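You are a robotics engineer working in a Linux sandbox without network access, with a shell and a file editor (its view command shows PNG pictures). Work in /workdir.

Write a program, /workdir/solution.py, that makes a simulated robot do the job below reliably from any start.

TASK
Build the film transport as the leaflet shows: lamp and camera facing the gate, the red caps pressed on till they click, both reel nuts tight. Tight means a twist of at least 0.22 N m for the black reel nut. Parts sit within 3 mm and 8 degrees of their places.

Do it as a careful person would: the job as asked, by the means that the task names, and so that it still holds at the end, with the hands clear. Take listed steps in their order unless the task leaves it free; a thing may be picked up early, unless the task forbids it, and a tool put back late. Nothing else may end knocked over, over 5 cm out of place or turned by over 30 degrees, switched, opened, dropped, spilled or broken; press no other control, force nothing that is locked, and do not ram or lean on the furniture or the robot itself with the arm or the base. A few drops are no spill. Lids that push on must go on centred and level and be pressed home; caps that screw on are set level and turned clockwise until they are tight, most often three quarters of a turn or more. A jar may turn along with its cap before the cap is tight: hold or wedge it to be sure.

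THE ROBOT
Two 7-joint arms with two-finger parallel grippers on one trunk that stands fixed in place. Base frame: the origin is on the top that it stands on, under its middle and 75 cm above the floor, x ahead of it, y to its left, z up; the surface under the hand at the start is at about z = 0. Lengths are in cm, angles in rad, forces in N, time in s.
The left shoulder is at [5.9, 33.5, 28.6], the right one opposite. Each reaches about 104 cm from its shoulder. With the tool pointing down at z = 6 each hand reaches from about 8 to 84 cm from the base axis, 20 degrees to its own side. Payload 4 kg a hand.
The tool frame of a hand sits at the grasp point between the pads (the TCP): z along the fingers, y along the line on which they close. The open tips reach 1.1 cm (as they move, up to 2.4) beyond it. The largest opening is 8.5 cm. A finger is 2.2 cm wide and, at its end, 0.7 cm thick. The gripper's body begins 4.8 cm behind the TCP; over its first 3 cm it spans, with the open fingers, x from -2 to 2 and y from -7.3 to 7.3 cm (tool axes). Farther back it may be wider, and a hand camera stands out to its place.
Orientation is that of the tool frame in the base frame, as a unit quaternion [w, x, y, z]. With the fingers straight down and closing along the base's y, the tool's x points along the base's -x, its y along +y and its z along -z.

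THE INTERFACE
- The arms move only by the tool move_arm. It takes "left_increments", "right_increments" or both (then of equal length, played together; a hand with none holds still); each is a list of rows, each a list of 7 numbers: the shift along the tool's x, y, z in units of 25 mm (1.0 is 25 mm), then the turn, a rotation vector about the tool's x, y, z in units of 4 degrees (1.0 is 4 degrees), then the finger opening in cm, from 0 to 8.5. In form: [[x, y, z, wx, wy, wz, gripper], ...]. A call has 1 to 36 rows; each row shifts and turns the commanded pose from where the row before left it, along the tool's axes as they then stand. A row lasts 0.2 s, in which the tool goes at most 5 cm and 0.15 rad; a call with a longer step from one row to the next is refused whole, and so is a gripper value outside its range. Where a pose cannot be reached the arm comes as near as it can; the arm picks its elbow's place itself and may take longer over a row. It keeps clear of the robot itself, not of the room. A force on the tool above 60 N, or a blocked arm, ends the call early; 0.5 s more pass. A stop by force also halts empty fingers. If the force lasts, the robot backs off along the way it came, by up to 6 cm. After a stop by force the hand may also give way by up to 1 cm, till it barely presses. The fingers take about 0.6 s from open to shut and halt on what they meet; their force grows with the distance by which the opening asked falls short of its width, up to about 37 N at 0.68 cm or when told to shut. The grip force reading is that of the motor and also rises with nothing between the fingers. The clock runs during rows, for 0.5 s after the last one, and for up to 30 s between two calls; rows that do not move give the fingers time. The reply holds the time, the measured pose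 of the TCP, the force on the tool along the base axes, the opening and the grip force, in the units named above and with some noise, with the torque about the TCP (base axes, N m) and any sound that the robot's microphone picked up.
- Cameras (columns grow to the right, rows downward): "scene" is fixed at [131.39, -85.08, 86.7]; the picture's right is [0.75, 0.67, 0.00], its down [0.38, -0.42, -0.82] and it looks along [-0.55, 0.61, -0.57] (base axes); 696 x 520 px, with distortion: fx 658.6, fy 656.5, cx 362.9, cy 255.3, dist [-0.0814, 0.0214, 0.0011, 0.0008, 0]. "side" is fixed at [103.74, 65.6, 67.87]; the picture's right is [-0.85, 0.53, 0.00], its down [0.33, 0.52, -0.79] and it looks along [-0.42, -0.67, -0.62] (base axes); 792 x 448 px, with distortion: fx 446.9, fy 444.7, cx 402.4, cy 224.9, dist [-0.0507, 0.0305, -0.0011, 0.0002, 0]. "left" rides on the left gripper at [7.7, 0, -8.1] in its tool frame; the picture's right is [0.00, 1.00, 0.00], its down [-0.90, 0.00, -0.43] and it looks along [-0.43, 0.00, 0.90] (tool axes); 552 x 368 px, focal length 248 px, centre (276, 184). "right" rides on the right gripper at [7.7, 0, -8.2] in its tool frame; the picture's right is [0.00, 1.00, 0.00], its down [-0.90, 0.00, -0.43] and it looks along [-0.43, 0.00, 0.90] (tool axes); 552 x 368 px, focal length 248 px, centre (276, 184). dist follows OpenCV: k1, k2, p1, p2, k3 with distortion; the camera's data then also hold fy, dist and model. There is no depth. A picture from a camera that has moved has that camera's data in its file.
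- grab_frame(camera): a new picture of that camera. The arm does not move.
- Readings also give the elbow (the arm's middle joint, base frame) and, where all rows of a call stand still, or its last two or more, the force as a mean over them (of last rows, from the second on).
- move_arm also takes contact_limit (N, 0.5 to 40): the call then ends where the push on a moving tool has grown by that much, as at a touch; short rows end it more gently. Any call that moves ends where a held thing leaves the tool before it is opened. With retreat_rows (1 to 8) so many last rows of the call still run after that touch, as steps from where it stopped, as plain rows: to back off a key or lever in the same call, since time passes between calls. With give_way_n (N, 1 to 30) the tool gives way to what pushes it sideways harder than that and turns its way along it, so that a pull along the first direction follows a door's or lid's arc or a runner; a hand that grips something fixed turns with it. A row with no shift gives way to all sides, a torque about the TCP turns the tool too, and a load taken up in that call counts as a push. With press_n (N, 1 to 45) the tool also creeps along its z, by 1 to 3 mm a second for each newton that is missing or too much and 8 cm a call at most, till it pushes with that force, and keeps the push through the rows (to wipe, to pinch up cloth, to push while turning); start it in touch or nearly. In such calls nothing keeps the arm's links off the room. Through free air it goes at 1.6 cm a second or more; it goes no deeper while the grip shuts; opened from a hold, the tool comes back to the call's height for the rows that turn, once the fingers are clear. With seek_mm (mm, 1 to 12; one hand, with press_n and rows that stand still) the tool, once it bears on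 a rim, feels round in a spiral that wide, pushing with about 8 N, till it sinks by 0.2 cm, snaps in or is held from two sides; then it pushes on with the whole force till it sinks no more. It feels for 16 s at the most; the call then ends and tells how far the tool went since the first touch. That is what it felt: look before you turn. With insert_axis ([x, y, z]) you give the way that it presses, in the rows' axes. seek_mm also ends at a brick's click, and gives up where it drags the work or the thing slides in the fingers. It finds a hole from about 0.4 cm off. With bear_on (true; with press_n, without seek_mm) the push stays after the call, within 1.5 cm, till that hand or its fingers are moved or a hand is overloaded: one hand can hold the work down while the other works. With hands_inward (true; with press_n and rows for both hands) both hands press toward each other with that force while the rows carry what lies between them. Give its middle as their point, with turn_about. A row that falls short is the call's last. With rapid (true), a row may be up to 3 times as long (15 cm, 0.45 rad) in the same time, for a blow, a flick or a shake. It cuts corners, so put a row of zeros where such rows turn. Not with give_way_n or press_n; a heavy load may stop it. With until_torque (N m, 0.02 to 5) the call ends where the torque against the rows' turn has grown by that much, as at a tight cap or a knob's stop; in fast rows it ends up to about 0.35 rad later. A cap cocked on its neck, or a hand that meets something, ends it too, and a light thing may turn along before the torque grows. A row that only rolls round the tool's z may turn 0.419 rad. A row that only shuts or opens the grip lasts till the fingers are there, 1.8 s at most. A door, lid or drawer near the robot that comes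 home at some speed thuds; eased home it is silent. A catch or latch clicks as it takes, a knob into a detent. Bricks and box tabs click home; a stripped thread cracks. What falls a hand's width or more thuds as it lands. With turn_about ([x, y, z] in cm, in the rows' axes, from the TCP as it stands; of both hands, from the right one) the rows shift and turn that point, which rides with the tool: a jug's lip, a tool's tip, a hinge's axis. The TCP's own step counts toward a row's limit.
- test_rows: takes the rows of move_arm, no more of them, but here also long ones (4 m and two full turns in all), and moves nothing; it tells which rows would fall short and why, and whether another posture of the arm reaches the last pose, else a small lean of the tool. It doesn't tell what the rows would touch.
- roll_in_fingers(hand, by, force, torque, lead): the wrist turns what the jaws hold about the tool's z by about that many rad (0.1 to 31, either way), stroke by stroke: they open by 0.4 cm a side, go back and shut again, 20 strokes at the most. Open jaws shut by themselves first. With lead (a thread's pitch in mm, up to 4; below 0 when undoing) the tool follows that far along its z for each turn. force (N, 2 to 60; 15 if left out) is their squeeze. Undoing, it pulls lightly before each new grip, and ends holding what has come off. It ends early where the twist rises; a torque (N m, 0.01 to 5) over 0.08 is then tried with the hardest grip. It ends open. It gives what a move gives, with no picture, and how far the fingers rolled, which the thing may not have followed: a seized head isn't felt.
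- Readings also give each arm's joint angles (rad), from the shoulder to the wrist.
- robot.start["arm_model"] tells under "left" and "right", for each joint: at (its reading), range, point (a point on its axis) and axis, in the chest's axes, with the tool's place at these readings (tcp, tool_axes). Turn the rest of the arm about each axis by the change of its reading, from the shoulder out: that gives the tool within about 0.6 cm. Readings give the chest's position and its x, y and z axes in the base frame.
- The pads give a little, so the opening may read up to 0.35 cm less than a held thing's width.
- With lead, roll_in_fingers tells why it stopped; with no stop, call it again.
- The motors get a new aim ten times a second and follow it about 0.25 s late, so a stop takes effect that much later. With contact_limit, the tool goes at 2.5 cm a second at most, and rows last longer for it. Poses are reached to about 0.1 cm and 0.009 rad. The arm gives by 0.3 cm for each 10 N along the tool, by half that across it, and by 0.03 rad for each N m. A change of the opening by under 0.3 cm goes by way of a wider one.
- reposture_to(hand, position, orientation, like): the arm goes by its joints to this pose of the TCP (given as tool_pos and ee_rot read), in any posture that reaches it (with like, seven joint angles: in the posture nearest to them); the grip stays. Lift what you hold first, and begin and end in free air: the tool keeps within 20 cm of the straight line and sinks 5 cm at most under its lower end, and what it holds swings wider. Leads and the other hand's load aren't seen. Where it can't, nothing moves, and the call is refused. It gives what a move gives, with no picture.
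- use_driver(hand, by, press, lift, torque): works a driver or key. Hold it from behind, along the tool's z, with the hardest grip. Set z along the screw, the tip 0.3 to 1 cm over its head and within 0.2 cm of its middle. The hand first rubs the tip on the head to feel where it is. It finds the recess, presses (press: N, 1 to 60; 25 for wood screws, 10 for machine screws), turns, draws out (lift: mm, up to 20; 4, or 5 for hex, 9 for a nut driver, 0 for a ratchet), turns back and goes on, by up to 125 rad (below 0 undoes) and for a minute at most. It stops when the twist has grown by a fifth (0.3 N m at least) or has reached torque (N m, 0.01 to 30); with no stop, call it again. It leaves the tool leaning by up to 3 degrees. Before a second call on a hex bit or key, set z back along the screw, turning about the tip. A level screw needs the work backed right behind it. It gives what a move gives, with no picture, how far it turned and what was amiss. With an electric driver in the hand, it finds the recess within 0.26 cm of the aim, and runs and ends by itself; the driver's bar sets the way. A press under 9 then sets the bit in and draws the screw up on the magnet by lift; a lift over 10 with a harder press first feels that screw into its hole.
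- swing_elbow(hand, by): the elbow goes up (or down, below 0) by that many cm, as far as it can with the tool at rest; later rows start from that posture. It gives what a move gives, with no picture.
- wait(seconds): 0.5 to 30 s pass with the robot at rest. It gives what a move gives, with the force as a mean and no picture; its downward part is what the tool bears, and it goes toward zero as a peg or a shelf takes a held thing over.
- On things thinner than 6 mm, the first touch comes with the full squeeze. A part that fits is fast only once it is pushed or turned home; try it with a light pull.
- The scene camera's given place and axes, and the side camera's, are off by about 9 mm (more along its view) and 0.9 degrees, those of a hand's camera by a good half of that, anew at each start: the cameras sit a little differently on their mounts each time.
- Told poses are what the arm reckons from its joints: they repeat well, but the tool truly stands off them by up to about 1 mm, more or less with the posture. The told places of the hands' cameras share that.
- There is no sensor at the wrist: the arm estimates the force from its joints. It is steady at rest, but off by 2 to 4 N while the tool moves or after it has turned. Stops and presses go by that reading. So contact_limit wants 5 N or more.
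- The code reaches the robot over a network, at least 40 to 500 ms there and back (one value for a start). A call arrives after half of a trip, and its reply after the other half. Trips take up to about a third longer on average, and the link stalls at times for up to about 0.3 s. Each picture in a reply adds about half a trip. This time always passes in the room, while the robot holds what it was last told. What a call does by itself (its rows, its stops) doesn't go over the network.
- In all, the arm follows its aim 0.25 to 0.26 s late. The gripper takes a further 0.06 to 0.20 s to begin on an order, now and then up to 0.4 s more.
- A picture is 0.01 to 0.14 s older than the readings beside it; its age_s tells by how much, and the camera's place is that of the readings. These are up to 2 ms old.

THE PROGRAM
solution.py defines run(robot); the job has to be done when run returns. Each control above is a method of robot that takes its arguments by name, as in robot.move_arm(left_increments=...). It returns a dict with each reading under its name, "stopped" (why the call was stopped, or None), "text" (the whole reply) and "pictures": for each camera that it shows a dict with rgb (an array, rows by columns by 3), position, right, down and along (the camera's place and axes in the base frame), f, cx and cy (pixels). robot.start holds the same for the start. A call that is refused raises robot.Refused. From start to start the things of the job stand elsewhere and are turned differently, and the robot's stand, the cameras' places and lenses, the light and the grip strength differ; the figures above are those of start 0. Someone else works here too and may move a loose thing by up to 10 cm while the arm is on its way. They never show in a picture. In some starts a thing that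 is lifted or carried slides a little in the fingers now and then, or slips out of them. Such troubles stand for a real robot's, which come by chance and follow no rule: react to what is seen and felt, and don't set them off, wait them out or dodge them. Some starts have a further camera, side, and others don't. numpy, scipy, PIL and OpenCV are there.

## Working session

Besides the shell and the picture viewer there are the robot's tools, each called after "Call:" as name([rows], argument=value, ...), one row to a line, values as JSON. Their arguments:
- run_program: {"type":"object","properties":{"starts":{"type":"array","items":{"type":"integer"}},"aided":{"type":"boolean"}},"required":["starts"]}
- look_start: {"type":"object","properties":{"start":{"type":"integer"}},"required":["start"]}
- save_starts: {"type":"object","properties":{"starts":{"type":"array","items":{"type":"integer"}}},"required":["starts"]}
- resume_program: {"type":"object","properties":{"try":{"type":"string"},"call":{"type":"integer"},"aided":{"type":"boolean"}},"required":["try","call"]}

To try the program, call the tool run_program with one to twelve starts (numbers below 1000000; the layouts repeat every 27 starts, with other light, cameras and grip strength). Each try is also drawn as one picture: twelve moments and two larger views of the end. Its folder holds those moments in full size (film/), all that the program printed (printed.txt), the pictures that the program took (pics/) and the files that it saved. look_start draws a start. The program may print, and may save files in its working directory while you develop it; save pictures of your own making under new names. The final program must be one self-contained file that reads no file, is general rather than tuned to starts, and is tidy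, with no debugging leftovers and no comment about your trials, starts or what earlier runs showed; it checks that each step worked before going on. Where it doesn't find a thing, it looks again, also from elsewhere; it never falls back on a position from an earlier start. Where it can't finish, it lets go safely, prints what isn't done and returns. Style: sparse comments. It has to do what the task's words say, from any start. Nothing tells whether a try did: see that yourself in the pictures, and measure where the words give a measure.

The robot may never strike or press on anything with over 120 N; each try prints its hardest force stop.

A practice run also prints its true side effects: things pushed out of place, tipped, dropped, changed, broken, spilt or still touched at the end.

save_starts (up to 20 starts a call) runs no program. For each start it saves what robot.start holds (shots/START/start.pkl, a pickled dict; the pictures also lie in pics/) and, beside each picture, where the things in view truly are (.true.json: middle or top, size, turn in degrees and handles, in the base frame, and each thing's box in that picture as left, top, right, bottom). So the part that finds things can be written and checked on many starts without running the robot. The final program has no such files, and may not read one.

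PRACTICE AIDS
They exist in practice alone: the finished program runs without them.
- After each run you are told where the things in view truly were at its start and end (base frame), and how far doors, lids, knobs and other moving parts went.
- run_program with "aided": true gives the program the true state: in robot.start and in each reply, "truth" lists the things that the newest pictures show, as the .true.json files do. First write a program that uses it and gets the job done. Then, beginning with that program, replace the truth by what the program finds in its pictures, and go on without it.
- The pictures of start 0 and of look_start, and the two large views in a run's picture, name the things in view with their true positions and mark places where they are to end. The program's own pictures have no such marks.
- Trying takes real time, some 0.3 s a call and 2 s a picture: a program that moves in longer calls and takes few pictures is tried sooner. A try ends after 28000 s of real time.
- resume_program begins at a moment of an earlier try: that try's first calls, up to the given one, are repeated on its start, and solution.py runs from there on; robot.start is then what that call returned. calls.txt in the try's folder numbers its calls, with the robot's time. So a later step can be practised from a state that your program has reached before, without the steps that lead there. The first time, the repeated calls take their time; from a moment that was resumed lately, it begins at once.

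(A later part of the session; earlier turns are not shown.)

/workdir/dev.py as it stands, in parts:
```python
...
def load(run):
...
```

Call:
run_program(starts=[433,434,435,437,438,441,443,445,446,447,450,455])

```text
start 433: the program ran to its end; ended at 1288 s after 766 calls; force stops 0; side effects: filmdeck spacer1 on the floor; picture: runs/027_start433/film.png
truly, at the start (base frame, cm): reel platter middle [38.6, -32.7, 2.0], turned -107.0 degrees; yellow film core middle [65.7, 36.1, 0.8], turned 9.0 degrees; brass spacer middle [69.7, -25.7, 1.6], turned -112.0 degrees; white guide roller middle [64.2, -42.5, 1.0], turned 106.0 degrees; reel platter middle [40.5, 32.1, 1.8], turned 5.0 degrees; blue film core middle [51.4, -37.5, 1.7], turned 83.0 degrees; brass spacer middle [41.5, 16.8, 1.6], turned -30.0 degrees; white guide roller middle [71.7, 25.9, 1.5], turned -79.0 degrees; green cleaning roller middle [65.2, 10.1, 2.1], turned -76.0 degrees; film sprocket middle [71.5, -37.2, 1.6], turned 5.0 degrees; film gate middle [65.9, -1.1, 3.4], turned -142.0 degrees; pressure plate middle [69.4, 13.2, 1.5], turned -93.0 degrees; lamp house middle [68.6, -30.5, 3.4], turned 14.0 degrees; scanner camera middle [57.1, 34.2, 2.4], turned -28.0 degrees; black reel nut middle [51.0, -24.0, 1.8], turned 90.0 degrees; black reel nut middle [49.2, 34.7, 0.7], turned 136.0 degrees
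truly, at the end (base frame, cm): reel platter middle [38.6, -32.7, 2.0], turned -107.0 degrees; yellow film core middle [65.7, 36.1, 0.8], turned 9.0 degrees; brass spacer middle [135.6, -101.2, -74.5], turned 158.0 degrees; white guide roller middle [64.2, -42.5, 1.0], turned 106.0 degrees; reel platter middle [40.5, 32.1, 1.8], turned 5.0 degrees; blue film core middle [51.4, -37.5, 1.7], turned 83.0 degrees; brass spacer middle [58.6, 9.6, 4.6], turned -75.0 degrees; white guide roller middle [71.7, 25.9, 1.5], turned -79.0 degrees; green cleaning roller middle [65.2, 10.1, 2.1], turned -76.0 degrees; film sprocket middle [71.5, -37.2, 1.6], turned 5.0 degrees; film gate middle [54.8, -3.1, 5.4], turned -90.0 degrees; pressure plate middle [54.7, -3.0, 7.2], turned 90.0 degrees; lamp house middle [59.1, -3.1, 5.4], turned 90.0 degrees; scanner camera middle [47.3, -3.0, 5.5], turned 90.0 degrees; black reel nut middle [51.0, -24.0, 1.8], turned 90.0 degrees; black reel nut middle [49.2, 34.7, 0.7], turned 136.0 degrees
Not done: brass spacer on the right corner pin, white roller on the left corner pin, white roller on the right corner pin, sprocket on the left inner pin, green roller on the right inner pin, red cap on the left inner pin, red cap on the right inner pin, red cap on the left corner pin, red cap on the right corner pin, reel platter on the left spindle, reel platter on the right spindle, blue core on the left spindle, yellow core on the right spindle, reel nut on the left spindle, reel nut on the right spindle
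Last setback: no brass spacer is to be seen

start 434: the program ran to its end; ended at 1178 s after 469 calls; force stops 0; side effects: none; picture: runs/027_start434/film.png
truly, at the start (base frame, cm): reel platter middle [46.5, -24.8, 2.0], turned 90.0 degrees; yellow film core middle [58.1, 31.3, 1.9], turned 67.0 degrees; brass spacer middle [46.2, 23.0, 1.6], turned -132.0 degrees; white guide roller middle [66.0, -33.4, 1.0], turned -82.0 degrees; reel platter middle [41.5, 33.6, 2.0], turned -136.0 degrees; blue film core middle [36.9, -26.7, 1.9], turned 32.0 degrees; brass spacer middle [76.5, -2.3, 0.5], turned -147.0 degrees; white guide roller middle [62.1, 40.9, 1.0], turned -176.0 degrees; green cleaning roller middle [56.8, 22.2, 2.1], turned -143.0 degrees; film sprocket middle [70.7, -5.6, 2.1], turned 80.0 degrees; film gate middle [74.7, -22.4, 3.4], turned -166.0 degrees; pressure plate middle [63.2, 24.6, 1.6], turned 167.0 degrees; lamp house middle [55.2, -34.3, 2.3], turned 10.0 degrees; scanner camera middle [72.6, 35.3, 3.5], turned -107.0 degrees; black reel nut middle [71.5, -37.7, 0.7], turned -68.0 degrees; black reel nut middle [55.7, 40.8, 0.7], turned 83.0 degrees
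truly, at the end (base frame, cm): reel platter middle [52.7, -7.8, 5.9], turned 119.0 degrees; yellow film core middle [52.8, -7.7, 6.1], turned 21.0 degrees; brass spacer middle [63.6, 14.6, 4.6], turned -173.0 degrees; white guide roller middle [63.6, -10.6, 6.1], turned 37.0 degrees; reel platter middle [52.7, 11.8, 5.9], turned -166.0 degrees; blue film core middle [52.7, 11.8, 6.1], turned 151.0 degrees; brass spacer middle [63.6, -10.6, 4.6], turned -122.0 degrees; white guide roller middle [63.6, 14.6, 6.1], turned 155.0 degrees; green cleaning roller middle [61.2, -5.0, 6.1], turned -158.0 degrees; film sprocket middle [61.2, 9.0, 6.1], turned 123.0 degrees; film gate middle [59.8, 2.0, 5.4], turned -90.0 degrees; pressure plate middle [59.9, 2.1, 7.2], turned 90.0 degrees; lamp house middle [64.2, 2.0, 5.4], turned 90.0 degrees; scanner camera middle [52.3, 2.0, 5.5], turned 89.0 degrees; black reel nut middle [52.7, -7.8, 7.6], turned -59.0 degrees; black reel nut middle [52.7, 11.8, 7.6], turned 14.0 degrees

start 435: the program ran to its end; ended at 1475 s after 599 calls; force stops 0; side effects: none; picture: runs/027_start435/film.png
truly, at the start (base frame, cm): reel platter middle [35.1, -34.2, 2.0], turned -111.0 degrees; yellow film core middle [56.5, 31.7, 1.7], turned -105.0 degrees; brass spacer middle [41.5, 15.0, 1.6], turned -74.0 degrees; white guide roller middle [46.8, -39.5, 1.2], turned -1.0 degrees; reel platter middle [41.5, 23.8, 2.0], turned 90.0 degrees; blue film core middle [55.9, -42.8, 0.8], turned 124.0 degrees; brass spacer middle [69.1, 3.1, 1.6], turned 54.0 degrees; white guide roller middle [38.4, 32.8, 1.0], turned 81.0 degrees; green cleaning roller middle [46.4, 34.9, 1.0], turned 91.0 degrees; film sprocket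 middle [49.1, -33.1, 2.1], turned -80.0 degrees; film gate middle [55.6, -23.4, 3.4], turned 7.0 degrees; pressure plate middle [63.0, 15.7, 1.6], turned 102.0 degrees; lamp house middle [45.2, -25.5, 3.4], turned -89.0 degrees; scanner camera middle [70.4, 35.6, 2.4], turned 167.0 degrees; black reel nut middle [66.2, -39.9, 0.7], turned -160.0 degrees; black reel nut middle [59.4, 23.1, 1.8], turned -78.0 degrees
truly, at the end (base frame, cm): reel platter middle [47.7, -12.8, 5.9], turned -32.0 degrees; yellow film core middle [47.7, -12.8, 6.1], turned 117.0 degrees; brass spacer middle [58.6, 9.6, 4.6], turned -97.0 degrees; white guide roller middle [58.6, -15.6, 6.1], turned 175.0 degrees; reel platter middle [47.7, 6.8, 5.9], turned 60.0 degrees; blue film core middle [47.8, 6.8, 6.1], turned -176.0 degrees; brass spacer middle [58.6, -15.6, 4.6], turned 23.0 degrees; white guide roller middle [58.6, 9.6, 6.1], turned 143.0 degrees; green cleaning roller middle [56.2, -10.0, 6.1], turned 1.0 degrees; film sprocket middle [56.2, 4.0, 6.1], turned -49.0 degrees; film gate middle [54.8, -3.0, 5.4], turned -90.0 degrees; pressure plate middle [54.8, -2.9, 7.2], turned 90.0 degrees; lamp house middle [59.1, -3.0, 5.4], turned 90.0 degrees; scanner camera middle [47.3, -3.0, 5.5], turned 90.0 degrees; black reel nut middle [47.7, -12.8, 7.6], turned -75.0 degrees; black reel nut middle [47.7, 6.8, 7.6], turned -117.0 degrees

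start 437: the program ran to its end; ended at 1278 s after 534 calls; force stops 0; side effects: none; picture: runs/027_start437/film.png
truly, at the start (base frame, cm): reel platter middle [41.5, -34.8, 2.0], turned 90.0 degrees; yellow film core middle [52.0, 31.1, 0.8], turned 53.0 degrees; brass spacer middle [55.5, -28.8, 1.6], turned 81.0 degrees; white guide roller middle [32.5, -36.5, 2.1], turned -22.0 degrees; reel platter middle [35.3, 26.3, 2.0], turned -135.0 degrees; blue film core middle [64.4, -39.0, 1.9], turned 160.0 degrees; brass spacer middle [61.1, 24.9, 1.6], turned -94.0 degrees; white guide roller middle [43.1, 12.0, 2.1], turned 134.0 degrees; green cleaning roller middle [63.3, 29.9, 1.0], turned -147.0 degrees; film sprocket middle [70.3, -18.5, 2.1], turned -1.0 degrees; film gate middle [69.6, -29.3, 3.4], turned -147.0 degrees; pressure plate middle [70.8, 27.7, 2.1], turned 81.0 degrees; lamp house middle [43.4, -45.7, 1.6], turned 147.0 degrees; scanner camera middle [53.9, 21.9, 3.5], turned -22.0 degrees; black reel nut middle [56.4, -43.9, 0.7], turned 170.0 degrees; black reel nut middle [53.4, 10.7, 1.8], turned 8.0 degrees
truly, at the end (base frame, cm): reel platter middle [47.7, -17.8, 5.9], turned 120.0 degrees; yellow film core middle [47.8, -17.8, 6.1], turned -23.0 degrees; brass spacer middle [58.6, -20.6, 4.6], turned 96.0 degrees; white guide roller middle [58.6, -20.6, 6.1], turned 68.0 degrees; reel platter middle [47.7, 1.8, 5.9], turned 174.0 degrees; blue film core middle [47.7, 1.7, 6.1], turned -156.0 degrees; brass spacer middle [58.6, 4.6, 4.6], turned -98.0 degrees; white guide roller middle [58.6, 4.6, 6.1], turned 117.0 degrees; green cleaning roller middle [56.2, -15.0, 6.1], turned -149.0 degrees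; film sprocket middle [56.2, -1.0, 6.1], turned 14.0 degrees; film gate middle [54.8, -8.0, 5.4], turned -90.0 degrees; pressure plate middle [54.8, -8.1, 7.2], turned 90.0 degrees; lamp house middle [59.1, -8.0, 5.4], turned 90.0 degrees; scanner camera middle [47.4, -8.1, 5.5], turned 90.0 degrees; black reel nut middle [47.7, -17.8, 7.6], turned 146.0 degrees; black reel nut middle [47.7, 1.8, 7.6], turned 25.0 degrees

start 438: the program ran to its end; ended at 1328 s after 521 calls; force stops 0; side effects: none; picture: runs/027_start438/film.png
truly, at the start (base frame, cm): reel platter middle [46.5, -29.8, 2.0], turned 90.0 degrees; yellow film core middle [50.1, 22.0, 1.9], turned 155.0 degrees; brass spacer middle [53.1, -21.5, 1.6], turned 56.0 degrees; white guide roller middle [37.7, -32.9, 2.1], turned 144.0 degrees; reel platter middle [36.9, 25.7, 2.0], turned 134.0 degrees; blue film core middle [65.2, -30.2, 1.9], turned -69.0 degrees; brass spacer middle [67.2, 22.3, 1.6], turned -69.0 degrees; white guide roller middle [73.7, 21.0, 2.1], turned -93.0 degrees; green cleaning roller middle [47.3, 33.7, 1.0], turned 39.0 degrees; film sprocket middle [47.4, -38.7, 1.0], turned -41.0 degrees; film gate middle [73.0, -17.6, 3.4], turned -87.0 degrees; pressure plate middle [61.8, 19.2, 1.6], turned 94.0 degrees; lamp house middle [58.2, -22.5, 3.4], turned 150.0 degrees; scanner camera middle [73.4, 34.8, 2.0], turned 164.0 degrees; black reel nut middle [55.6, -38.8, 0.7], turned 18.0 degrees; black reel nut middle [66.5, 17.0, 1.8], turned 170.0 degrees
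truly, at the end (base frame, cm): reel platter middle [52.7, -12.8, 5.9], turned 120.0 degrees; yellow film core middle [52.7, -12.8, 6.1], turned 125.0 degrees; brass spacer middle [63.6, -15.6, 4.6], turned 10.0 degrees; white guide roller middle [63.6, -15.6, 6.1], turned 114.0 degrees; reel platter middle [52.7, 6.8, 5.9], turned 30.0 degrees; blue film core middle [52.8, 6.8, 6.1], turned -24.0 degrees; brass spacer middle [63.5, 9.6, 4.6], turned -57.0 degrees; white guide roller middle [63.5, 9.6, 6.1], turned -123.0 degrees; green cleaning roller middle [61.2, -10.0, 6.1], turned -76.0 degrees; film sprocket middle [61.2, 4.0, 6.1], turned 76.0 degrees; film gate middle [59.8, -3.0, 5.4], turned -90.0 degrees; pressure plate middle [59.8, -2.9, 7.2], turned 90.0 degrees; lamp house middle [64.1, -3.0, 5.4], turned 90.0 degrees; scanner camera middle [52.3, -3.0, 5.5], turned 90.0 degrees; black reel nut middle [52.7, -12.8, 7.6], turned 118.0 degrees; black reel nut middle [52.7, 6.8, 7.6], turned 89.0 degrees

start 441: the program ran to its end; ended at 1316 s after 501 calls; force stops 0; side effects: none; picture: runs/027_start441/film.png
truly, at the start (base frame, cm): reel platter middle [38.1, -33.3, 2.0], turned -15.0 degrees; yellow film core middle [48.0, 15.8, 1.9], turned -1.0 degrees; brass spacer middle [53.9, 37.9, 0.5], turned -6.0 degrees; white guide roller middle [51.4, -22.5, 2.1], turned 12.0 degrees; reel platter middle [46.1, 26.8, 2.0], turned -124.0 degrees; blue film core middle [55.1, -39.8, 0.8], turned 39.0 degrees; brass spacer middle [76.7, 20.3, 0.5], turned 91.0 degrees; white guide roller middle [60.1, 21.5, 2.1], turned 60.0 degrees; green cleaning roller middle [76.0, 33.6, 1.0], turned 131.0 degrees; film sprocket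 middle [59.0, -25.6, 2.1], turned 111.0 degrees; film gate middle [73.5, -1.6, 3.4], turned -64.0 degrees; pressure plate middle [62.0, 16.2, 1.6], turned -65.0 degrees; lamp house middle [68.7, -42.4, 2.3], turned 35.0 degrees; scanner camera middle [71.3, 26.6, 3.5], turned 98.0 degrees; black reel nut middle [65.3, -31.6, 1.8], turned -27.0 degrees; black reel nut middle [67.5, 19.7, 1.8], turned -111.0 degrees
truly, at the end (base frame, cm): reel platter middle [52.7, -12.8, 5.9], turned -31.0 degrees; yellow film core middle [52.8, -12.9, 6.1], turned 59.0 degrees; brass spacer middle [63.6, 9.6, 4.6], turned -22.0 degrees; white guide roller middle [63.6, -15.6, 6.1], turned -18.0 degrees; reel platter middle [52.7, 6.8, 5.9], turned -139.0 degrees; blue film core middle [52.7, 6.9, 6.1], turned 159.0 degrees; brass spacer middle [63.6, -15.6, 4.6], turned 47.0 degrees; white guide roller middle [63.6, 9.6, 6.1], turned 59.0 degrees; green cleaning roller middle [61.2, -10.0, 6.1], turned 56.0 degrees; film sprocket middle [61.2, 4.0, 6.1], turned 127.0 degrees; film gate middle [59.8, -3.0, 5.4], turned -90.0 degrees; pressure plate middle [59.7, -3.0, 7.2], turned 90.0 degrees; lamp house middle [64.1, -3.0, 5.4], turned 90.0 degrees; scanner camera middle [52.4, -3.0, 5.5], turned 90.0 degrees; black reel nut middle [52.7, -12.8, 7.6], turned -19.0 degrees; black reel nut middle [52.7, 6.8, 7.6], turned -149.0 degrees

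start 443: the program ran to its end; ended at 1376 s after 564 calls; force stops 0; side effects: none; picture: runs/027_start443/film.png
truly, at the start (base frame, cm): reel platter middle [46.9, -37.8, 1.9], turned -15.0 degrees; yellow film core middle [47.6, 20.2, 1.9], turned 72.0 degrees; brass spacer middle [70.6, -8.3, 1.6], turned 140.0 degrees; white guide roller middle [67.2, -39.3, 1.0], turned -155.0 degrees; reel platter middle [39.8, 30.5, 2.0], turned -98.0 degrees; blue film core middle [58.0, -37.8, 1.7], turned 121.0 degrees; brass spacer middle [68.6, 21.5, 1.6], turned -52.0 degrees; white guide roller middle [55.0, 20.0, 2.1], turned -14.0 degrees; green cleaning roller middle [75.4, 28.8, 2.1], turned 33.0 degrees; film sprocket middle [66.4, -27.5, 2.1], turned 124.0 degrees; film gate middle [60.5, -30.5, 3.4], turned 25.0 degrees; pressure plate middle [70.1, 13.3, 1.6], turned -132.0 degrees; lamp house middle [48.4, -24.3, 3.4], turned 169.0 degrees; scanner camera middle [63.0, 33.3, 2.4], turned -95.0 degrees; black reel nut middle [58.8, -23.9, 1.8], turned -91.0 degrees; black reel nut middle [51.2, 33.0, 0.7], turned -17.0 degrees
truly, at the end (base frame, cm): reel platter middle [52.7, -12.8, 5.9], turned 37.0 degrees; yellow film core middle [52.7, -12.8, 6.1], turned 27.0 degrees; brass spacer middle [63.6, -15.6, 4.6], turned 156.0 degrees; white guide roller middle [63.6, -15.6, 6.1], turned -51.0 degrees; reel platter middle [52.7, 6.8, 5.9], turned -129.0 degrees; blue film core middle [52.7, 6.8, 6.1], turned -133.0 degrees; brass spacer middle [63.6, 9.6, 4.6], turned -38.0 degrees; white guide roller middle [63.6, 9.6, 6.1], turned -14.0 degrees; green cleaning roller middle [61.2, -10.0, 6.1], turned -7.0 degrees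; film sprocket middle [61.2, 4.0, 6.1], turned 154.0 degrees; film gate middle [59.8, -3.0, 5.4], turned 90.0 degrees; pressure plate middle [59.7, -3.0, 7.2], turned 90.0 degrees; lamp house middle [64.1, -3.0, 5.4], turned 90.0 degrees; scanner camera middle [52.4, -3.0, 5.5], turned 90.0 degrees; black reel nut middle [52.7, -12.8, 7.6], turned -97.0 degrees; black reel nut middle [52.7, 6.8, 7.6], turned 22.0 degrees

start 445: the program ran to its end; ended at 1341 s after 520 calls; force stops 0; side effects: none; picture: runs/027_start445/film.png
truly, at the start (base frame, cm): reel platter middle [40.1, -36.8, 2.0], turned -46.0 degrees; yellow film core middle [48.6, 17.4, 1.9], turned 59.0 degrees; brass spacer middle [76.8, 12.2, 0.5], turned -2.0 degrees; white guide roller middle [59.9, -39.4, 1.0], turned -136.0 degrees; reel platter middle [41.3, 32.4, 1.8], turned 38.0 degrees; blue film core middle [66.6, -32.3, 1.9], turned -142.0 degrees; brass spacer middle [63.5, 30.7, 1.6], turned -15.0 degrees; white guide roller middle [64.1, 16.0, 2.1], turned -90.0 degrees; green cleaning roller middle [71.6, 37.1, 1.0], turned -121.0 degrees; film sprocket middle [73.8, 4.5, 2.1], turned -73.0 degrees; film gate middle [62.9, -21.6, 3.4], turned 139.0 degrees; pressure plate middle [58.9, 31.4, 1.4], turned -145.0 degrees; lamp house middle [74.8, -30.8, 3.4], turned -5.0 degrees; scanner camera middle [61.6, 23.8, 3.5], turned 172.0 degrees; black reel nut middle [51.9, -39.0, 0.7], turned -114.0 degrees; black reel nut middle [76.2, -6.5, 1.4], turned -82.0 degrees
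truly, at the end (base frame, cm): reel platter middle [52.7, -12.8, 5.9], turned -15.0 degrees; yellow film core middle [52.7, -12.7, 6.1], turned 29.0 degrees; brass spacer middle [63.6, -15.6, 4.6], turned -67.0 degrees; white guide roller middle [63.6, -15.6, 6.1], turned -61.0 degrees; reel platter middle [52.7, 6.8, 5.9], turned -12.0 degrees; blue film core middle [52.8, 6.7, 6.1], turned -96.0 degrees; brass spacer middle [63.6, 9.6, 4.6], turned -53.0 degrees; white guide roller middle [63.6, 9.6, 6.1], turned -74.0 degrees; green cleaning roller middle [61.2, -10.0, 6.1], turned -166.0 degrees; film sprocket middle [61.2, 4.0, 6.1], turned -73.0 degrees; film gate middle [59.8, -3.0, 5.4], turned -90.0 degrees; pressure plate middle [59.8, -3.1, 7.2], turned 90.0 degrees; lamp house middle [64.1, -3.0, 5.4], turned 90.0 degrees; scanner camera middle [52.3, -3.0, 5.5], turned 90.0 degrees; black reel nut middle [52.7, -12.8, 7.6], turned -15.0 degrees; black reel nut middle [52.7, 6.8, 7.6], turned 29.0 degrees

start 446: the program ran to its end; ended at 1196 s after 453 calls; force stops 0; side effects: none; picture: runs/027_start446/film.png
truly, at the start (base frame, cm): reel platter middle [41.5, -34.8, 2.0], turned 90.0 degrees; yellow film core middle [60.6, 15.0, 1.9], turned 2.0 degrees; brass spacer middle [60.7, -26.0, 1.6], turned -72.0 degrees; white guide roller middle [51.6, -29.5, 2.1], turned -156.0 degrees; reel platter middle [41.5, 18.8, 2.0], turned 90.0 degrees; blue film core middle [59.3, -31.9, 1.9], turned -160.0 degrees; brass spacer middle [67.5, -25.7, 1.6], turned 106.0 degrees; white guide roller middle [39.9, 27.4, 1.0], turned -129.0 degrees; green cleaning roller middle [54.6, 30.2, 1.0], turned -116.0 degrees;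 film sprocket middle [49.4, -45.9, 1.0], turned 78.0 degrees; film gate middle [33.0, -36.8, 3.4], turned 94.0 degrees; pressure plate middle [69.1, 30.6, 2.1], turned -78.0 degrees; lamp house middle [67.3, -32.6, 3.4], turned 179.0 degrees; scanner camera middle [62.1, 22.0, 3.5], turned -110.0 degrees; black reel nut middle [62.9, -44.3, 0.7], turned -60.0 degrees; black reel nut middle [63.5, 30.9, 0.7], turned -169.0 degrees
truly, at the end (base frame, cm): reel platter middle [47.7, -17.8, 5.9], turned 108.0 degrees; yellow film core middle [47.6, -17.9, 6.1], turned -59.0 degrees; brass spacer middle [58.6, -20.6, 4.6], turned -116.0 degrees; white guide roller middle [58.7, -20.6, 6.1], turned -141.0 degrees; reel platter middle [47.7, 1.8, 5.9], turned 60.0 degrees; blue film core middle [47.8, 1.8, 6.1], turned -116.0 degrees; brass spacer middle [58.6, 4.6, 4.6], turned 144.0 degrees; white guide roller middle [58.6, 4.5, 6.1], turned -52.0 degrees; green cleaning roller middle [56.2, -15.0, 6.1], turned -161.0 degrees; film sprocket middle [56.2, -1.0, 6.1], turned 123.0 degrees; film gate middle [54.9, -8.0, 5.4], turned -90.0 degrees; pressure plate middle [54.9, -8.0, 7.2], turned -90.0 degrees; lamp house middle [59.2, -8.0, 5.4], turned 90.0 degrees; scanner camera middle [47.3, -8.0, 5.5], turned 90.0 degrees; black reel nut middle [47.7, -17.8, 7.6], turned 23.0 degrees; black reel nut middle [47.7, 1.8, 7.6], turned 143.0 degrees

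start 447: the program ran to its end; ended at 1289 s after 538 calls; force stops 0; side effects: none; picture: runs/027_start447/film.png
truly, at the start (base frame, cm): reel platter middle [46.5, -19.8, 2.0], turned 90.0 degrees; yellow film core middle [73.6, 18.0, 1.9], turned 52.0 degrees; brass spacer middle [49.4, 26.3, 1.6], turned 143.0 degrees; white guide roller middle [69.2, -20.9, 2.1], turned 173.0 degrees; reel platter middle [46.5, 33.8, 2.0], turned 90.0 degrees; blue film core middle [57.1, -18.6, 1.9], turned 158.0 degrees; brass spacer middle [76.6, 0.6, 0.5], turned -50.0 degrees; white guide roller middle [41.8, 42.5, 1.0], turned -94.0 degrees; green cleaning roller middle [64.4, 31.3, 2.1], turned 110.0 degrees; film sprocket middle [72.6, -11.7, 2.1], turned -56.0 degrees; film gate middle [63.7, -28.9, 2.9], turned -111.0 degrees; pressure plate middle [64.1, 42.4, 2.1], turned 158.0 degrees; lamp house middle [71.1, -29.3, 1.6], turned 178.0 degrees; scanner camera middle [71.8, 41.5, 3.5], turned -12.0 degrees; black reel nut middle [48.9, -30.6, 0.7], turned 141.0 degrees; black reel nut middle [56.2, 44.7, 0.7], turned 137.0 degrees
truly, at the end (base frame, cm): reel platter middle [52.7, -2.8, 5.9], turned -120.0 degrees; yellow film core middle [52.7, -2.8, 6.1], turned 37.0 degrees; brass spacer middle [63.6, 19.6, 4.6], turned 143.0 degrees; white guide roller middle [63.6, -5.6, 6.1], turned 123.0 degrees; reel platter middle [52.8, 16.8, 5.9], turned 68.0 degrees; blue film core middle [52.7, 16.8, 6.1], turned -173.0 degrees; brass spacer middle [63.6, -5.6, 4.6], turned -146.0 degrees; white guide roller middle [63.6, 19.6, 6.1], turned 163.0 degrees; green cleaning roller middle [61.2, 0.0, 6.1], turned 80.0 degrees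; film sprocket middle [61.3, 14.0, 6.1], turned -26.0 degrees; film gate middle [59.8, 7.0, 5.4], turned -90.0 degrees; pressure plate middle [59.8, 7.0, 7.2], turned 90.0 degrees; lamp house middle [64.1, 7.0, 5.4], turned 90.0 degrees; scanner camera middle [52.3, 7.0, 5.5], turned 90.0 degrees; black reel nut middle [52.7, -2.8, 7.6], turned 89.0 degrees; black reel nut middle [52.7, 16.8, 7.6], turned 43.0 degrees

start 450: the program ran to its end; ended at 1603 s after 590 calls; force stops 0; side effects: none; picture: runs/027_start450/film.png
truly, at the start (base frame, cm): reel platter middle [54.2, -21.9, 2.0], turned -28.0 degrees; yellow film core middle [48.6, 38.0, 1.4], turned -93.0 degrees; brass spacer middle [60.2, 30.1, 1.6], turned 164.0 degrees; white guide roller middle [61.7, -31.4, 2.1], turned 176.0 degrees; reel platter middle [46.5, 28.8, 2.0], turned 90.0 degrees; blue film core middle [50.6, -34.6, 0.8], turned 76.0 degrees; brass spacer middle [66.6, 45.5, 0.5], turned 49.0 degrees; white guide roller middle [66.7, 39.2, 1.2], turned 6.0 degrees; green cleaning roller middle [54.8, 30.7, 2.1], turned -60.0 degrees; film sprocket middle [72.0, -10.3, 2.1], turned 6.0 degrees; film gate middle [66.1, -28.0, 3.4], turned 94.0 degrees; pressure plate middle [65.7, 19.5, 1.6], turned 14.0 degrees; lamp house middle [75.3, -3.3, 3.4], turned -111.0 degrees; scanner camera middle [74.3, 39.4, 2.4], turned -40.0 degrees; black reel nut middle [71.4, -37.3, 0.7], turned 107.0 degrees; black reel nut middle [61.3, 41.6, 0.7], turned 52.0 degrees
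truly, at the end (base frame, cm): reel platter middle [52.7, -7.8, 5.9], turned -14.0 degrees; yellow film core middle [52.7, -7.7, 6.1], turned -15.0 degrees; brass spacer middle [63.7, -10.6, 4.6], turned 116.0 degrees; white guide roller middle [63.6, -10.6, 6.1], turned 177.0 degrees; reel platter middle [52.7, 11.8, 5.9], turned 60.0 degrees; blue film core middle [52.7, 11.7, 6.1], turned -150.0 degrees; brass spacer middle [63.6, 14.6, 4.6], turned 10.0 degrees; white guide roller middle [63.6, 14.6, 6.1], turned 98.0 degrees; green cleaning roller middle [61.3, -5.0, 6.1], turned -90.0 degrees; film sprocket middle [61.2, 9.0, 6.1], turned 36.0 degrees; film gate middle [59.8, 2.0, 5.4], turned 91.0 degrees; pressure plate middle [59.8, 2.1, 7.2], turned 91.0 degrees; lamp house middle [64.1, 2.0, 5.4], turned 90.0 degrees; scanner camera middle [52.3, 2.0, 5.5], turned 90.0 degrees; black reel nut middle [52.7, -7.8, 7.6], turned 62.0 degrees; black reel nut middle [52.7, 11.8, 7.6], turned -15.0 degrees

start 455: the program ran to its end; ended at 1587 s after 619 calls; force stops 0; side effects: none; picture: runs/027_start455/film.png
truly, at the start (base frame, cm): reel platter middle [41.5, -34.8, 2.0], turned 90.0 degrees; yellow film core middle [45.3, 29.1, 0.8], turned -1.0 degrees; brass spacer middle [72.0, 19.1, 0.5], turned 62.0 degrees; white guide roller middle [47.7, -43.4, 1.5], turned -124.0 degrees; reel platter middle [51.0, 15.5, 2.0], turned 85.0 degrees; blue film core middle [60.3, -46.7, 0.8], turned 170.0 degrees; brass spacer middle [64.4, -6.8, 1.6], turned 52.0 degrees; white guide roller middle [40.0, 19.2, 2.1], turned 62.0 degrees; green cleaning roller middle [55.8, 28.9, 1.0], turned -60.0 degrees; film sprocket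 middle [54.4, -34.6, 2.1], turned 57.0 degrees; film gate middle [61.1, -29.5, 3.4], turned 171.0 degrees; pressure plate middle [70.1, -15.0, 1.6], turned 24.0 degrees; lamp house middle [70.2, -27.3, 3.4], turned 44.0 degrees; scanner camera middle [68.6, 26.2, 3.5], turned -116.0 degrees; black reel nut middle [59.9, -35.6, 1.8], turned 107.0 degrees; black reel nut middle [68.4, 3.4, 1.8], turned 179.0 degrees
truly, at the end (base frame, cm): reel platter middle [47.7, -17.8, 5.9], turned 105.0 degrees; yellow film core middle [47.6, -17.8, 6.1], turned -1.0 degrees; brass spacer middle [58.6, 4.6, 4.6], turned 113.0 degrees; white guide roller middle [58.6, -20.6, 6.1], turned -31.0 degrees; reel platter middle [47.7, 1.8, 5.9], turned 165.0 degrees; blue film core middle [47.7, 1.8, 6.1], turned -100.0 degrees; brass spacer middle [58.6, -20.6, 4.6], turned 38.0 degrees; white guide roller middle [58.6, 4.6, 6.1], turned 2.0 degrees; green cleaning roller middle [56.1, -15.0, 6.1], turned -30.0 degrees; film sprocket middle [56.2, -1.0, 6.1], turned 95.0 degrees; film gate middle [54.7, -8.0, 5.4], turned 90.0 degrees; pressure plate middle [54.7, -8.0, 7.2], turned 90.0 degrees; lamp house middle [59.1, -8.0, 5.4], turned 90.0 degrees; scanner camera middle [47.3, -8.0, 5.5], turned 90.0 degrees; black reel nut middle [47.7, -17.8, 7.6], turned 99.0 degrees; black reel nut middle [47.7, 1.8, 7.6], turned 174.0 degrees
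```

```bash
cd /workdir; head -5 runs/027_start433/calls.txt | cut -c1-250; ls runs/027_start433/pics/*.png | sed 's/.*\///' | tr '\n' ' ' | cut -c1-1500; echo; ls runs/027_start433/film; grep -n -i "stop\|thud\|left the" runs/027_start433/calls.txt | cut -c1-200 | head -20
```

```text
1 0.2 s grab_frame
2 0.6 s grab_frame
3 1.7 s move_arm
4 3.8 s move_arm
5 13.2 s reposture_to
000_left.png 000_right.png 000_scene.png 000_side.png 001_left.png 002_right.png 014_left.png 017_left.png 019_left.png 022_left.png 024_left.png 027_left.png 029_left.png 032_left.png 034_left.png 037_left.png 039_left.png 043_right.png 046_right.png 048_right.png 051_right.png 053_right.png 056_right.png 059_right.png 061_right.png 063_right.png 066_right.png 068_right.png 074_right.png 083_right.png 090_right.png 095_left.png 098_left.png 100_left.png 105_left.png 112_left.png 119_left.png 121_left.png 124_left.png 131_left.png 141_left.png 152_left.png 154_left.png 158_left.png 165_left.png 177_left.png 183_left.png 190_left.png 196_left.png 203_left.png 208_right.png 215_right.png 221_right.png 228_left.png 234_left.png 242_left.png 247_right.png 258_right.png 260_right.png 262_right.png 264_right.png 267_right.png 269_right.png 271_right.png 273_right.png 275_right.png 277_right.png 279_right.png 281_right.png 283_right.png 286_right.png 289_left.png 291_left.png 293_left.png 295_left.png 297_left.png 299_left.png 301_left.png 303_left.png 307_left.png 309_left.png 311_left.png 313_left.png 315_left.png 317_left.png 319_left.png 321_left.png 325_right.png 327_right.png 329_right.png 331_right.png 333_right.png 335_right.png 337_right.png 339_right.png 342_right.png 344_right.png 346_right.png 349_right.png 351_right.png 353_right.png 355_right.png 358_right.png 361_left.png 363_left.png 365_left.png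 367_left.png 369_left.png 372_left.png 374_left.png 378_left.png 381_le

00_0s.png
01_53s.png
02_89s.png
03_164s.png
04_238s.png
05_329s.png
06_411s.png
07_571s.png
08_785s.png
09_969s.png
10_1135s.png
11_1288s.png
```

View /workdir/runs/027_start433/film.png

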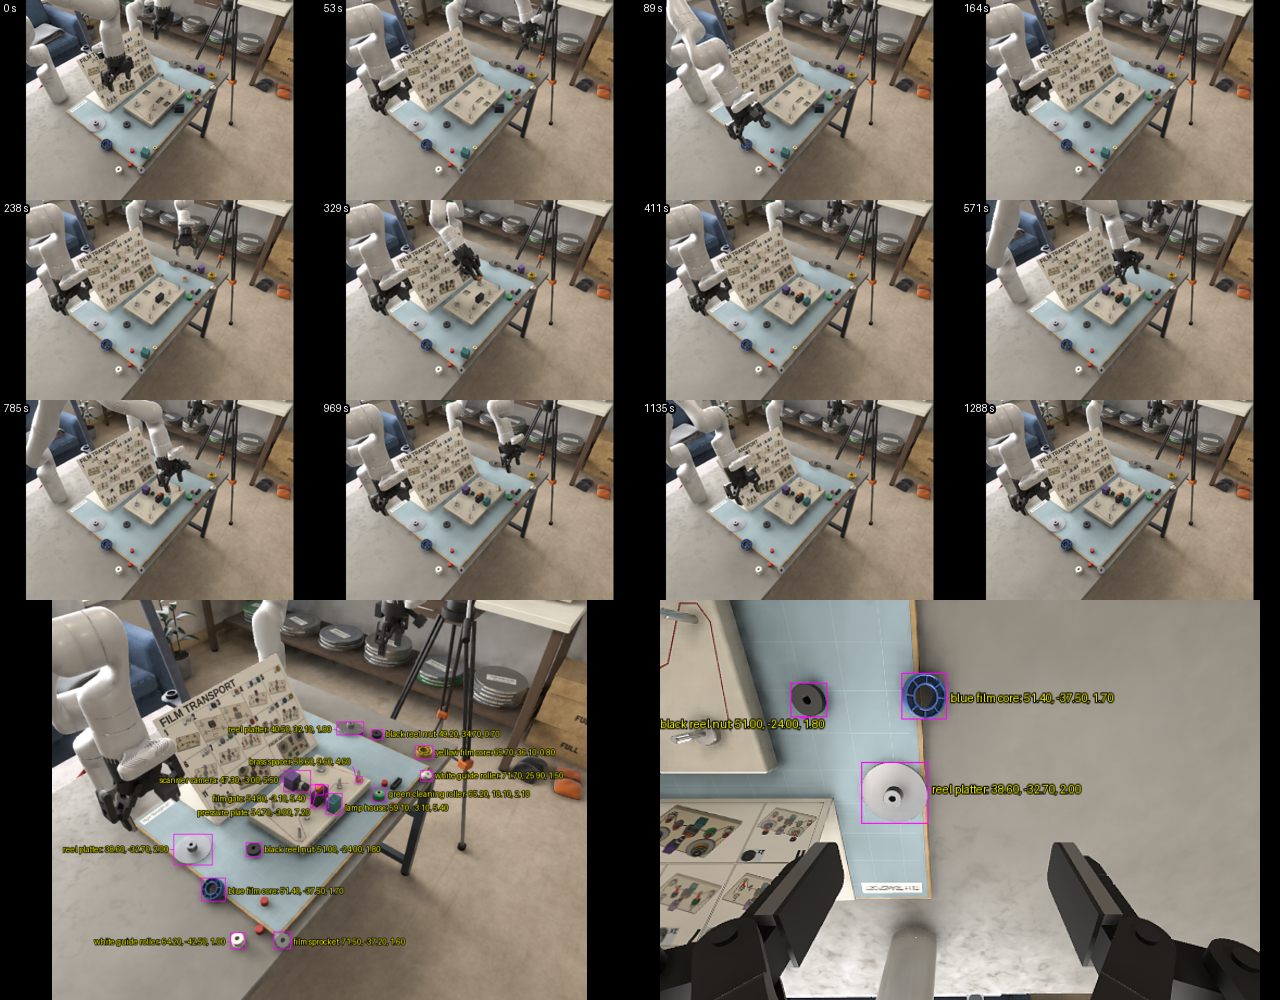

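```bash
cd /workdir && sed -n '100,152p;243,262p' runs/027_start433/calls.txt | tr '\n' ';'; python3 - <<'E'
import cv2,numpy as np,json
d='runs/027_start433/pics/'
ims=[]
for n in('247_right','258_right','260_right','264_right'):
    ims.append(cv2.imread(d+n+'.png')); print(n,json.load(open(d+n+'.json'))['position'])
cv2.imwrite('v/a.png',np.vstack([np.hstack(ims[:2]),np.hstack(ims[2:])]))
E
grep -n "TRAVEL_HEIGHT\|^SPACER" src/*.py; cat src/e_arm.py
```

```text
100 223.8 s move_arm;101 224.1 s grab_frame;102 226.2 s test_rows;103 226.5 s test_rows;104 230.5 s move_arm;105 237.8 s reposture_to;106 239.4 s move_arm;107 239.7 s grab_frame;108 241.5 s move_arm;109 245.6 s move_arm;110 247.1 s move_arm;111 248.8 s move_arm;112 250.5 s move_arm;113 251.7 s reposture_to;114 253.6 s move_arm;115 253.9 s grab_frame;116 255.0 s move_arm;117 262.4 s move_arm;118 263.8 s move_arm;119 265.6 s move_arm;120 267.4 s move_arm;121 269.0 s move_arm;122 277.2 s reposture_to;123 279.9 s move_arm;124 280.2 s grab_frame;125 284.5 s move_arm;126 284.8 s grab_frame;127 288.9 s move_arm;128 291.1 s swing_elbow;129 292.6 s move_arm;130 292.9 s grab_frame;131 295.1 s test_rows;132 295.4 s test_rows;133 300.2 s move_arm;134 304.5 s reposture_to;135 306.1 s move_arm;136 306.4 s grab_frame;137 308.0 s move_arm;138 312.4 s move_arm;139 313.7 s move_arm;140 315.5 s move_arm;141 317.1 s move_arm;142 319.0 s reposture_to;143 326.1 s reposture_to;144 329.2 s reposture_to;145 330.8 s move_arm;146 331.1 s grab_frame;147 332.5 s move_arm;148 336.3 s move_arm;149 337.7 s move_arm;150 338.9 s move_arm;151 340.7 s move_arm;152 341.0 s grab_frame;243 506.7 s grab_frame;244 508.5 s move_arm;245 508.8 s grab_frame;246 512.6 s move_arm;247 512.9 s grab_frame;248 516.6 s move_arm;249 519.8 s move_arm;250 520.0 s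 grab_frame;251 522.3 s move_arm;252 522.6 s grab_frame;253 524.9 s move_arm;254 525.2 s grab_frame;255 527.5 s move_arm;256 527.9 s grab_frame;257 530.1 s move_arm;258 530.4 s grab_frame;259 532.5 s move_arm;260 532.7 s grab_frame;261 534.6 s move_arm;262 534.9 s grab_frame;247_right [77.46, -25.83, 20.94]
258_right [68.9, -33.13, 21.1]
260_right [75.5, -22.72, 21.15]
264_right [65.31, -14.92, 30.16]
src/b_model.py:91:SPACER = sleeve("brass spacer", 2, "yellow", 0.8, 0.5, [0.44], 1.6)
src/f_plan.py:3:TRAVEL_HEIGHT = 10.5
src/g_job.py:25:        return shifted(T, max(TRAVEL_HEIGHT - moved(T, np.concatenate(points))[:, 2].min(), 0) * Z)
# ---------------------------------------------------------------- the arms

DOWN = np.diag([1.0, -1, -1])
OPEN = 8.5
UPPER_ARM, FOREARM, HAND_LENGTH = 42.08, 31.43, 30.95
LEAST_BEND = 0.2


class Setback(Exception):
    """A step did not work."""


def lean_and_yaw(rotation):
    x, z = rotation[..., 0], rotation[..., 2]
    level = x - (z - Z) * (x[..., 2] / (z[..., 2] - 1 - 1e-9))[..., None]
    return swing(-Z, z), np.arctan2(level[..., 1], level[..., 0])


def hand_pose(position, yaw=0.0, lean=np.zeros(3)):
    return pose(position, rot(lean) @ rot(Z * yaw) @ DOWN)


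class Arm:
    """One arm. `aim` mirrors the commanded pose, from which the robot counts its rows."""

    def __init__(self, robot, name, side):
        self.robot, self.name, self.side, self.reply = robot, name, side, robot.start
        self.shoulder = np.array([5.9, 33.5 * side, 28.6])
        self.home = hand_pose((47, 41 * side, 28))
        self.aim, self.opening, self.clicked, self.stopped = self.tool, OPEN, False, None
        self.misses, self.failures = [np.zeros(3)], []
        self.camera = Camera(inverse(self.tool) @ told_pose(self.picture()))

    def read(self, key):
        return np.array(self.reply[f"{self.name}_{key}"], float)

    @property
    def tool(self):
        return pose(self.read("tool_pos"), Rotation.from_quat(np.roll(self.read("ee_rot"), -1)).as_matrix())

    @property
    def width(self):
        return float(self.read("grip_width"))

    @property
    def empty(self):
        return self.width < 0.1

    def request(self, control, **arguments):
        try:
            return getattr(self.robot, control)(**arguments)
        except self.robot.Refused as refusal:
            raise Setback(f"the robot refused {control} ({refusal})") from refusal

    def picture(self):
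        return self.request("grab_frame", camera=self.name)["pictures"][self.name]

    def look(self):
        return View(self.picture(), self.camera, self.width)

    def bearing(self, T):
        out = T[..., :3, 3] - self.shoulder
        return np.arctan2(out[..., 1], out[..., 0])

    def roll(self, T):
        return wrap(lean_and_yaw(T[..., :3, :3])[1] - self.bearing(T))

    def joints(self, T, swivel=0.0):
        """Where elbow and wrist are for a tool pose, with the elbow swung this far from its highest."""
        wrist = T[..., :3, 3] - HAND_LENGTH * T[..., :3, 2]
        span, out = np.linalg.norm(wrist - self.shoulder, axis=-1, keepdims=True), unit(wrist - self.shoulder)
        along = np.minimum((span ** 2 + UPPER_ARM ** 2 - FOREARM ** 2) / (2 * span), UPPER_ARM)
        up = unit(Z - out * out[..., 2:])
        aside = np.sqrt(UPPER_ARM ** 2 - along ** 2) * (up * np.cos(swivel) + np.cross(out, up) * np.sin(swivel))
        return self.shoulder + along * out + aside, wrist

    def posture(self, T):
        """The joint angles for tool poses, with the elbow up and the forearm twisted least."""
        elbow, wrist = self.joints(T)
        upper, fore, hinge = elbow - self.shoulder, unit(wrist - elbow), unit(np.cross(Z, wrist - self.shoulder))
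        R = np.stack([np.cross(hinge, fore), hinge, fore], -2) @ T[..., :3, :3]
        way = np.sign(R[..., 0, 2])
        pan, twist, turn = self.side * np.arctan2([hinge[..., 0], way * R[..., 1, 2], -way * R[..., 2, 1]],
                                                  [hinge[..., 1], way * R[..., 0, 2], way * R[..., 2, 0]])
        return np.stack([pan, angle(upper, Z), 0 * pan, angle(upper, fore), twist, way * angle(R[..., 2], Z), turn], -1)

    def strain(self, T):
        """How awkward tool poses are for the arm; infinite out of reach."""
        T = shifted(T, np.maximum(13 - T[..., 2, 3:], 0) * Z)
        wrist, lean = self.joints(T)[1], angle(T[..., :3, 2], -Z)
        span, (twist, bend, turn) = np.linalg.norm(wrist - self.shoulder, axis=-1), self.posture(T).T[4:]
        cost = (lean / 0.45) ** 2 + lean + 0.5 * (turn / 2.5) ** 2 + 2 * ramp(span, 66, 71)
        cost += ramp(np.abs(bend), 0.25, 0) + ramp(bend * np.cos(twist), 0.35, LEAST_BEND)
        able = (lean < 1) & (np.abs(turn) < 2.95) & (span < 71) & (span > 27) & (bend < 1.95) & (wrist[..., 0] > 20)
        return np.where(able, cost, np.inf)

    def misgivings(self, T):
        """A cost for working at poses round the far side of the leaflet, or like those that have failed."""
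        cost = 4 * ramp(-self.side * T[..., 1, 3], 12, 22) * ramp(T[..., 0, 3], 52, 42)
        for failed in self.failures:
            alike = (T[..., :3, 1] @ failed[:3, 1]) ** 2 * ramp(angle(T[..., :3, 2], failed[:3, 2]), 1.2, 0)
            tips_apart = np.linalg.norm((T - failed) @ (0, 0, tip_reach(3), 1), axis=-1)
            cost += (tips_apart < 5) * (0.5 + 1.5 * alike) + 2.5 * alike * ramp(tips_apart, 0.6, 0.1)
        return cost

    def over(self, position, roll=0.0):
        """A pose at a position that leans out only as far as the reach asks for."""
        bearing = self.bearing(pose(position))
        poses = [hand_pose(position, bearing + roll, rot(Z * bearing) @ -Y * rad(lean)) for lean in range(-15, 50, 5)]
        return min(poses[::-1], key=self.strain)

    def line(self, a, b, step=4.5, arc=0.13):
        """Poses from a to b that turn the way round which the wrist allows."""
        (lean_a, yaw_a), (lean_b, _) = lean_and_yaw(a[:3, :3]), lean_and_yaw(b[:3, :3])
        turn = self.roll(b) - self.roll(a) + self.bearing(b) - self.bearing(a)
        if abs(wrap(turn)) < 0.25:
            turn = wrap(turn)
        count = max(np.linalg.norm((b - a)[:3, 3]) / step, np.hypot(turn, np.linalg.norm(lean_b - lean_a)) / arc)
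        return [hand_pose(a[:3, 3] + t * (b - a)[:3, 3], yaw_a + t * turn, lean_a + t * (lean_b - lean_a))
                for t in np.linspace(0, 1, int(count) + 2)[1:]]

    def rows(self, poses):
        steps = [inverse(a) @ b for a, b in zip([self.aim] + poses, poses)]
        rows = [np.r_[s[:3, 3] / 2.5, rotvec(s[:3, :3]) / rad(4), self.opening].round(6).tolist() for s in steps]
        return {f"{self.name}_increments": rows}

    def call(self, control, **arguments):
        self.reply = self.request(control, **arguments)
        self.clicked |= bool(re.search("^heard.*(snap|click)", self.reply["text"], re.MULTILINE))
        trace(2, control, arm=self, arguments=arguments)
        self.stopped = self.reply["stopped"] or ("out of reach" if "out of reach" in self.reply["text"] else None)
        return self.stopped

    def play(self, poses, **options):
        """Sends the tool through the poses, a row for each. Returns why it stopped, if it did."""
        for start in range(0, len(poses), 36):
            batch = poses[start:start + 36]
            stopped = self.call("move_arm", **self.rows(batch), **options)
            self.aim = self.tool if stopped or "press_n" in options else batch[-1]
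            if stopped:
                return stopped

    def go(self, *targets, step=4.5, **options):
        return self.play([T for a, b in zip((self.aim,) + targets, targets) for T in self.line(a, b, step)], **options)

    def fly(self, *targets):
        """Moves through free air and comes to rest at the last target."""
        for _ in range(3):
            poses = [T for a, b in zip((self.aim,) + targets, targets) for T in self.line(a, b)]
            stopped = self.play(poses + poses[-1:] * 2)
            if stopped:
                raise Setback(f"the {self.name} arm stopped: {stopped}")
            error = difference(self.tool, self.aim)
            if not self.lift_elbow() and np.linalg.norm(error[:3]) < 0.17 and np.linalg.norm(error[3:]) < 0.016:
                self.aim = nudged(self.aim, 0.4 * error)
                return
            trace(1, "resync", error)
            self.aim, targets = self.tool, (shifted(targets[-1], 0.4 * Z), targets[-1])
        if np.linalg.norm(error[:3]) > 0.35 or np.linalg.norm(error[3:]) > 0.04:
            raise Setback(f"the {self.name} arm falls short")

    def reposture(self, T):
        quaternion = np.roll(Rotation.from_matrix(T[:3, :3]).as_quat(), 1)
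        self.call("reposture_to", hand=self.name, position=T[:3, 3].tolist(), orientation=quaternion.tolist(),
                  like=self.posture(T).tolist())
        self.aim = self.tool

    def follow(self, route):
        """Flies along a route; by the joints and higher up where the wrist would flip over or run out of turn."""
        angles = np.r_[[self.read("joint angles")], self.posture(np.array(route))]
        jumps, bends = np.abs(np.diff(angles, axis=0)).max(1), angles[1:, 5] * np.cos(angles[1:, 4])
        rough = np.flatnonzero((jumps > 1.3) | (bends < LEAST_BEND))
        if len(rough) and len(route) > 3:
            first, last = max(rough[0] - 1, 0), min(rough[-1] + 2, len(route) - 1)
            trace(1, "hop", first, last, len(route), angles[0].round(1), angles[1].round(1), angles[-1].round(1))
            self.fly(*route[1:first], shifted(route[first], 5 * Z))
            for T in route[last:first:-8][::-1]:
                self.reposture(shifted(T, 5 * Z))
            route = route[last - 1:]
        self.fly(*route[1:])

    def lift_elbow(self):
        """Takes the elbow back up once it has drifted aside. Tells whether it rose."""
        height = self.read("elbow")[2]
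        sag = self.joints(self.tool)[0][2] - height
        if sag > 2.5:
            self.call("swing_elbow", hand=self.name, by=float(sag))
            trace(1, "elbow", round(sag, 1), round(self.read("elbow")[2] - height, 1), self.read("joint angles").round(1), difference(self.tool, self.aim))
        return self.read("elbow")[2] > height + 0.5

    def reaches(self, T):
        above = shifted(T, max(14 - T[2, 3], 0) * Z)
        text = self.request("test_rows", **self.rows(self.line(self.aim, above, 12, 0.4) + [T]))["text"]
        trace(2 - ("short" in text), "reach", self.name, T[:3, 3], T[:3, 2], text[:200])
        return "short" not in text or "another posture of the arm reaches" in text

    def grip(self, opening):
        self.opening = float(min(opening, OPEN))
        self.play([self.aim])

    def press(self, force, **options):
        self.play([self.aim] * 4, press_n=force, **options)

    def feel_down(self, force):
        self.press(force, seek_mm=4, insert_axis=(-self.aim[2, :3]).tolist())

    def unwind(self):
        """Brings the arm, well clear of everything, into the posture in which its wrist turns freely both ways."""
        for goal in ((*self.aim[:2, 3], max(self.aim[2, 3], 20)), (50, 35 * self.side, 34)):
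            self.go(pose(goal, self.aim[:3, :3]))
        self.reposture(hand_pose((50, 37 * self.side, 32)))
        self.fly(self.home)
```

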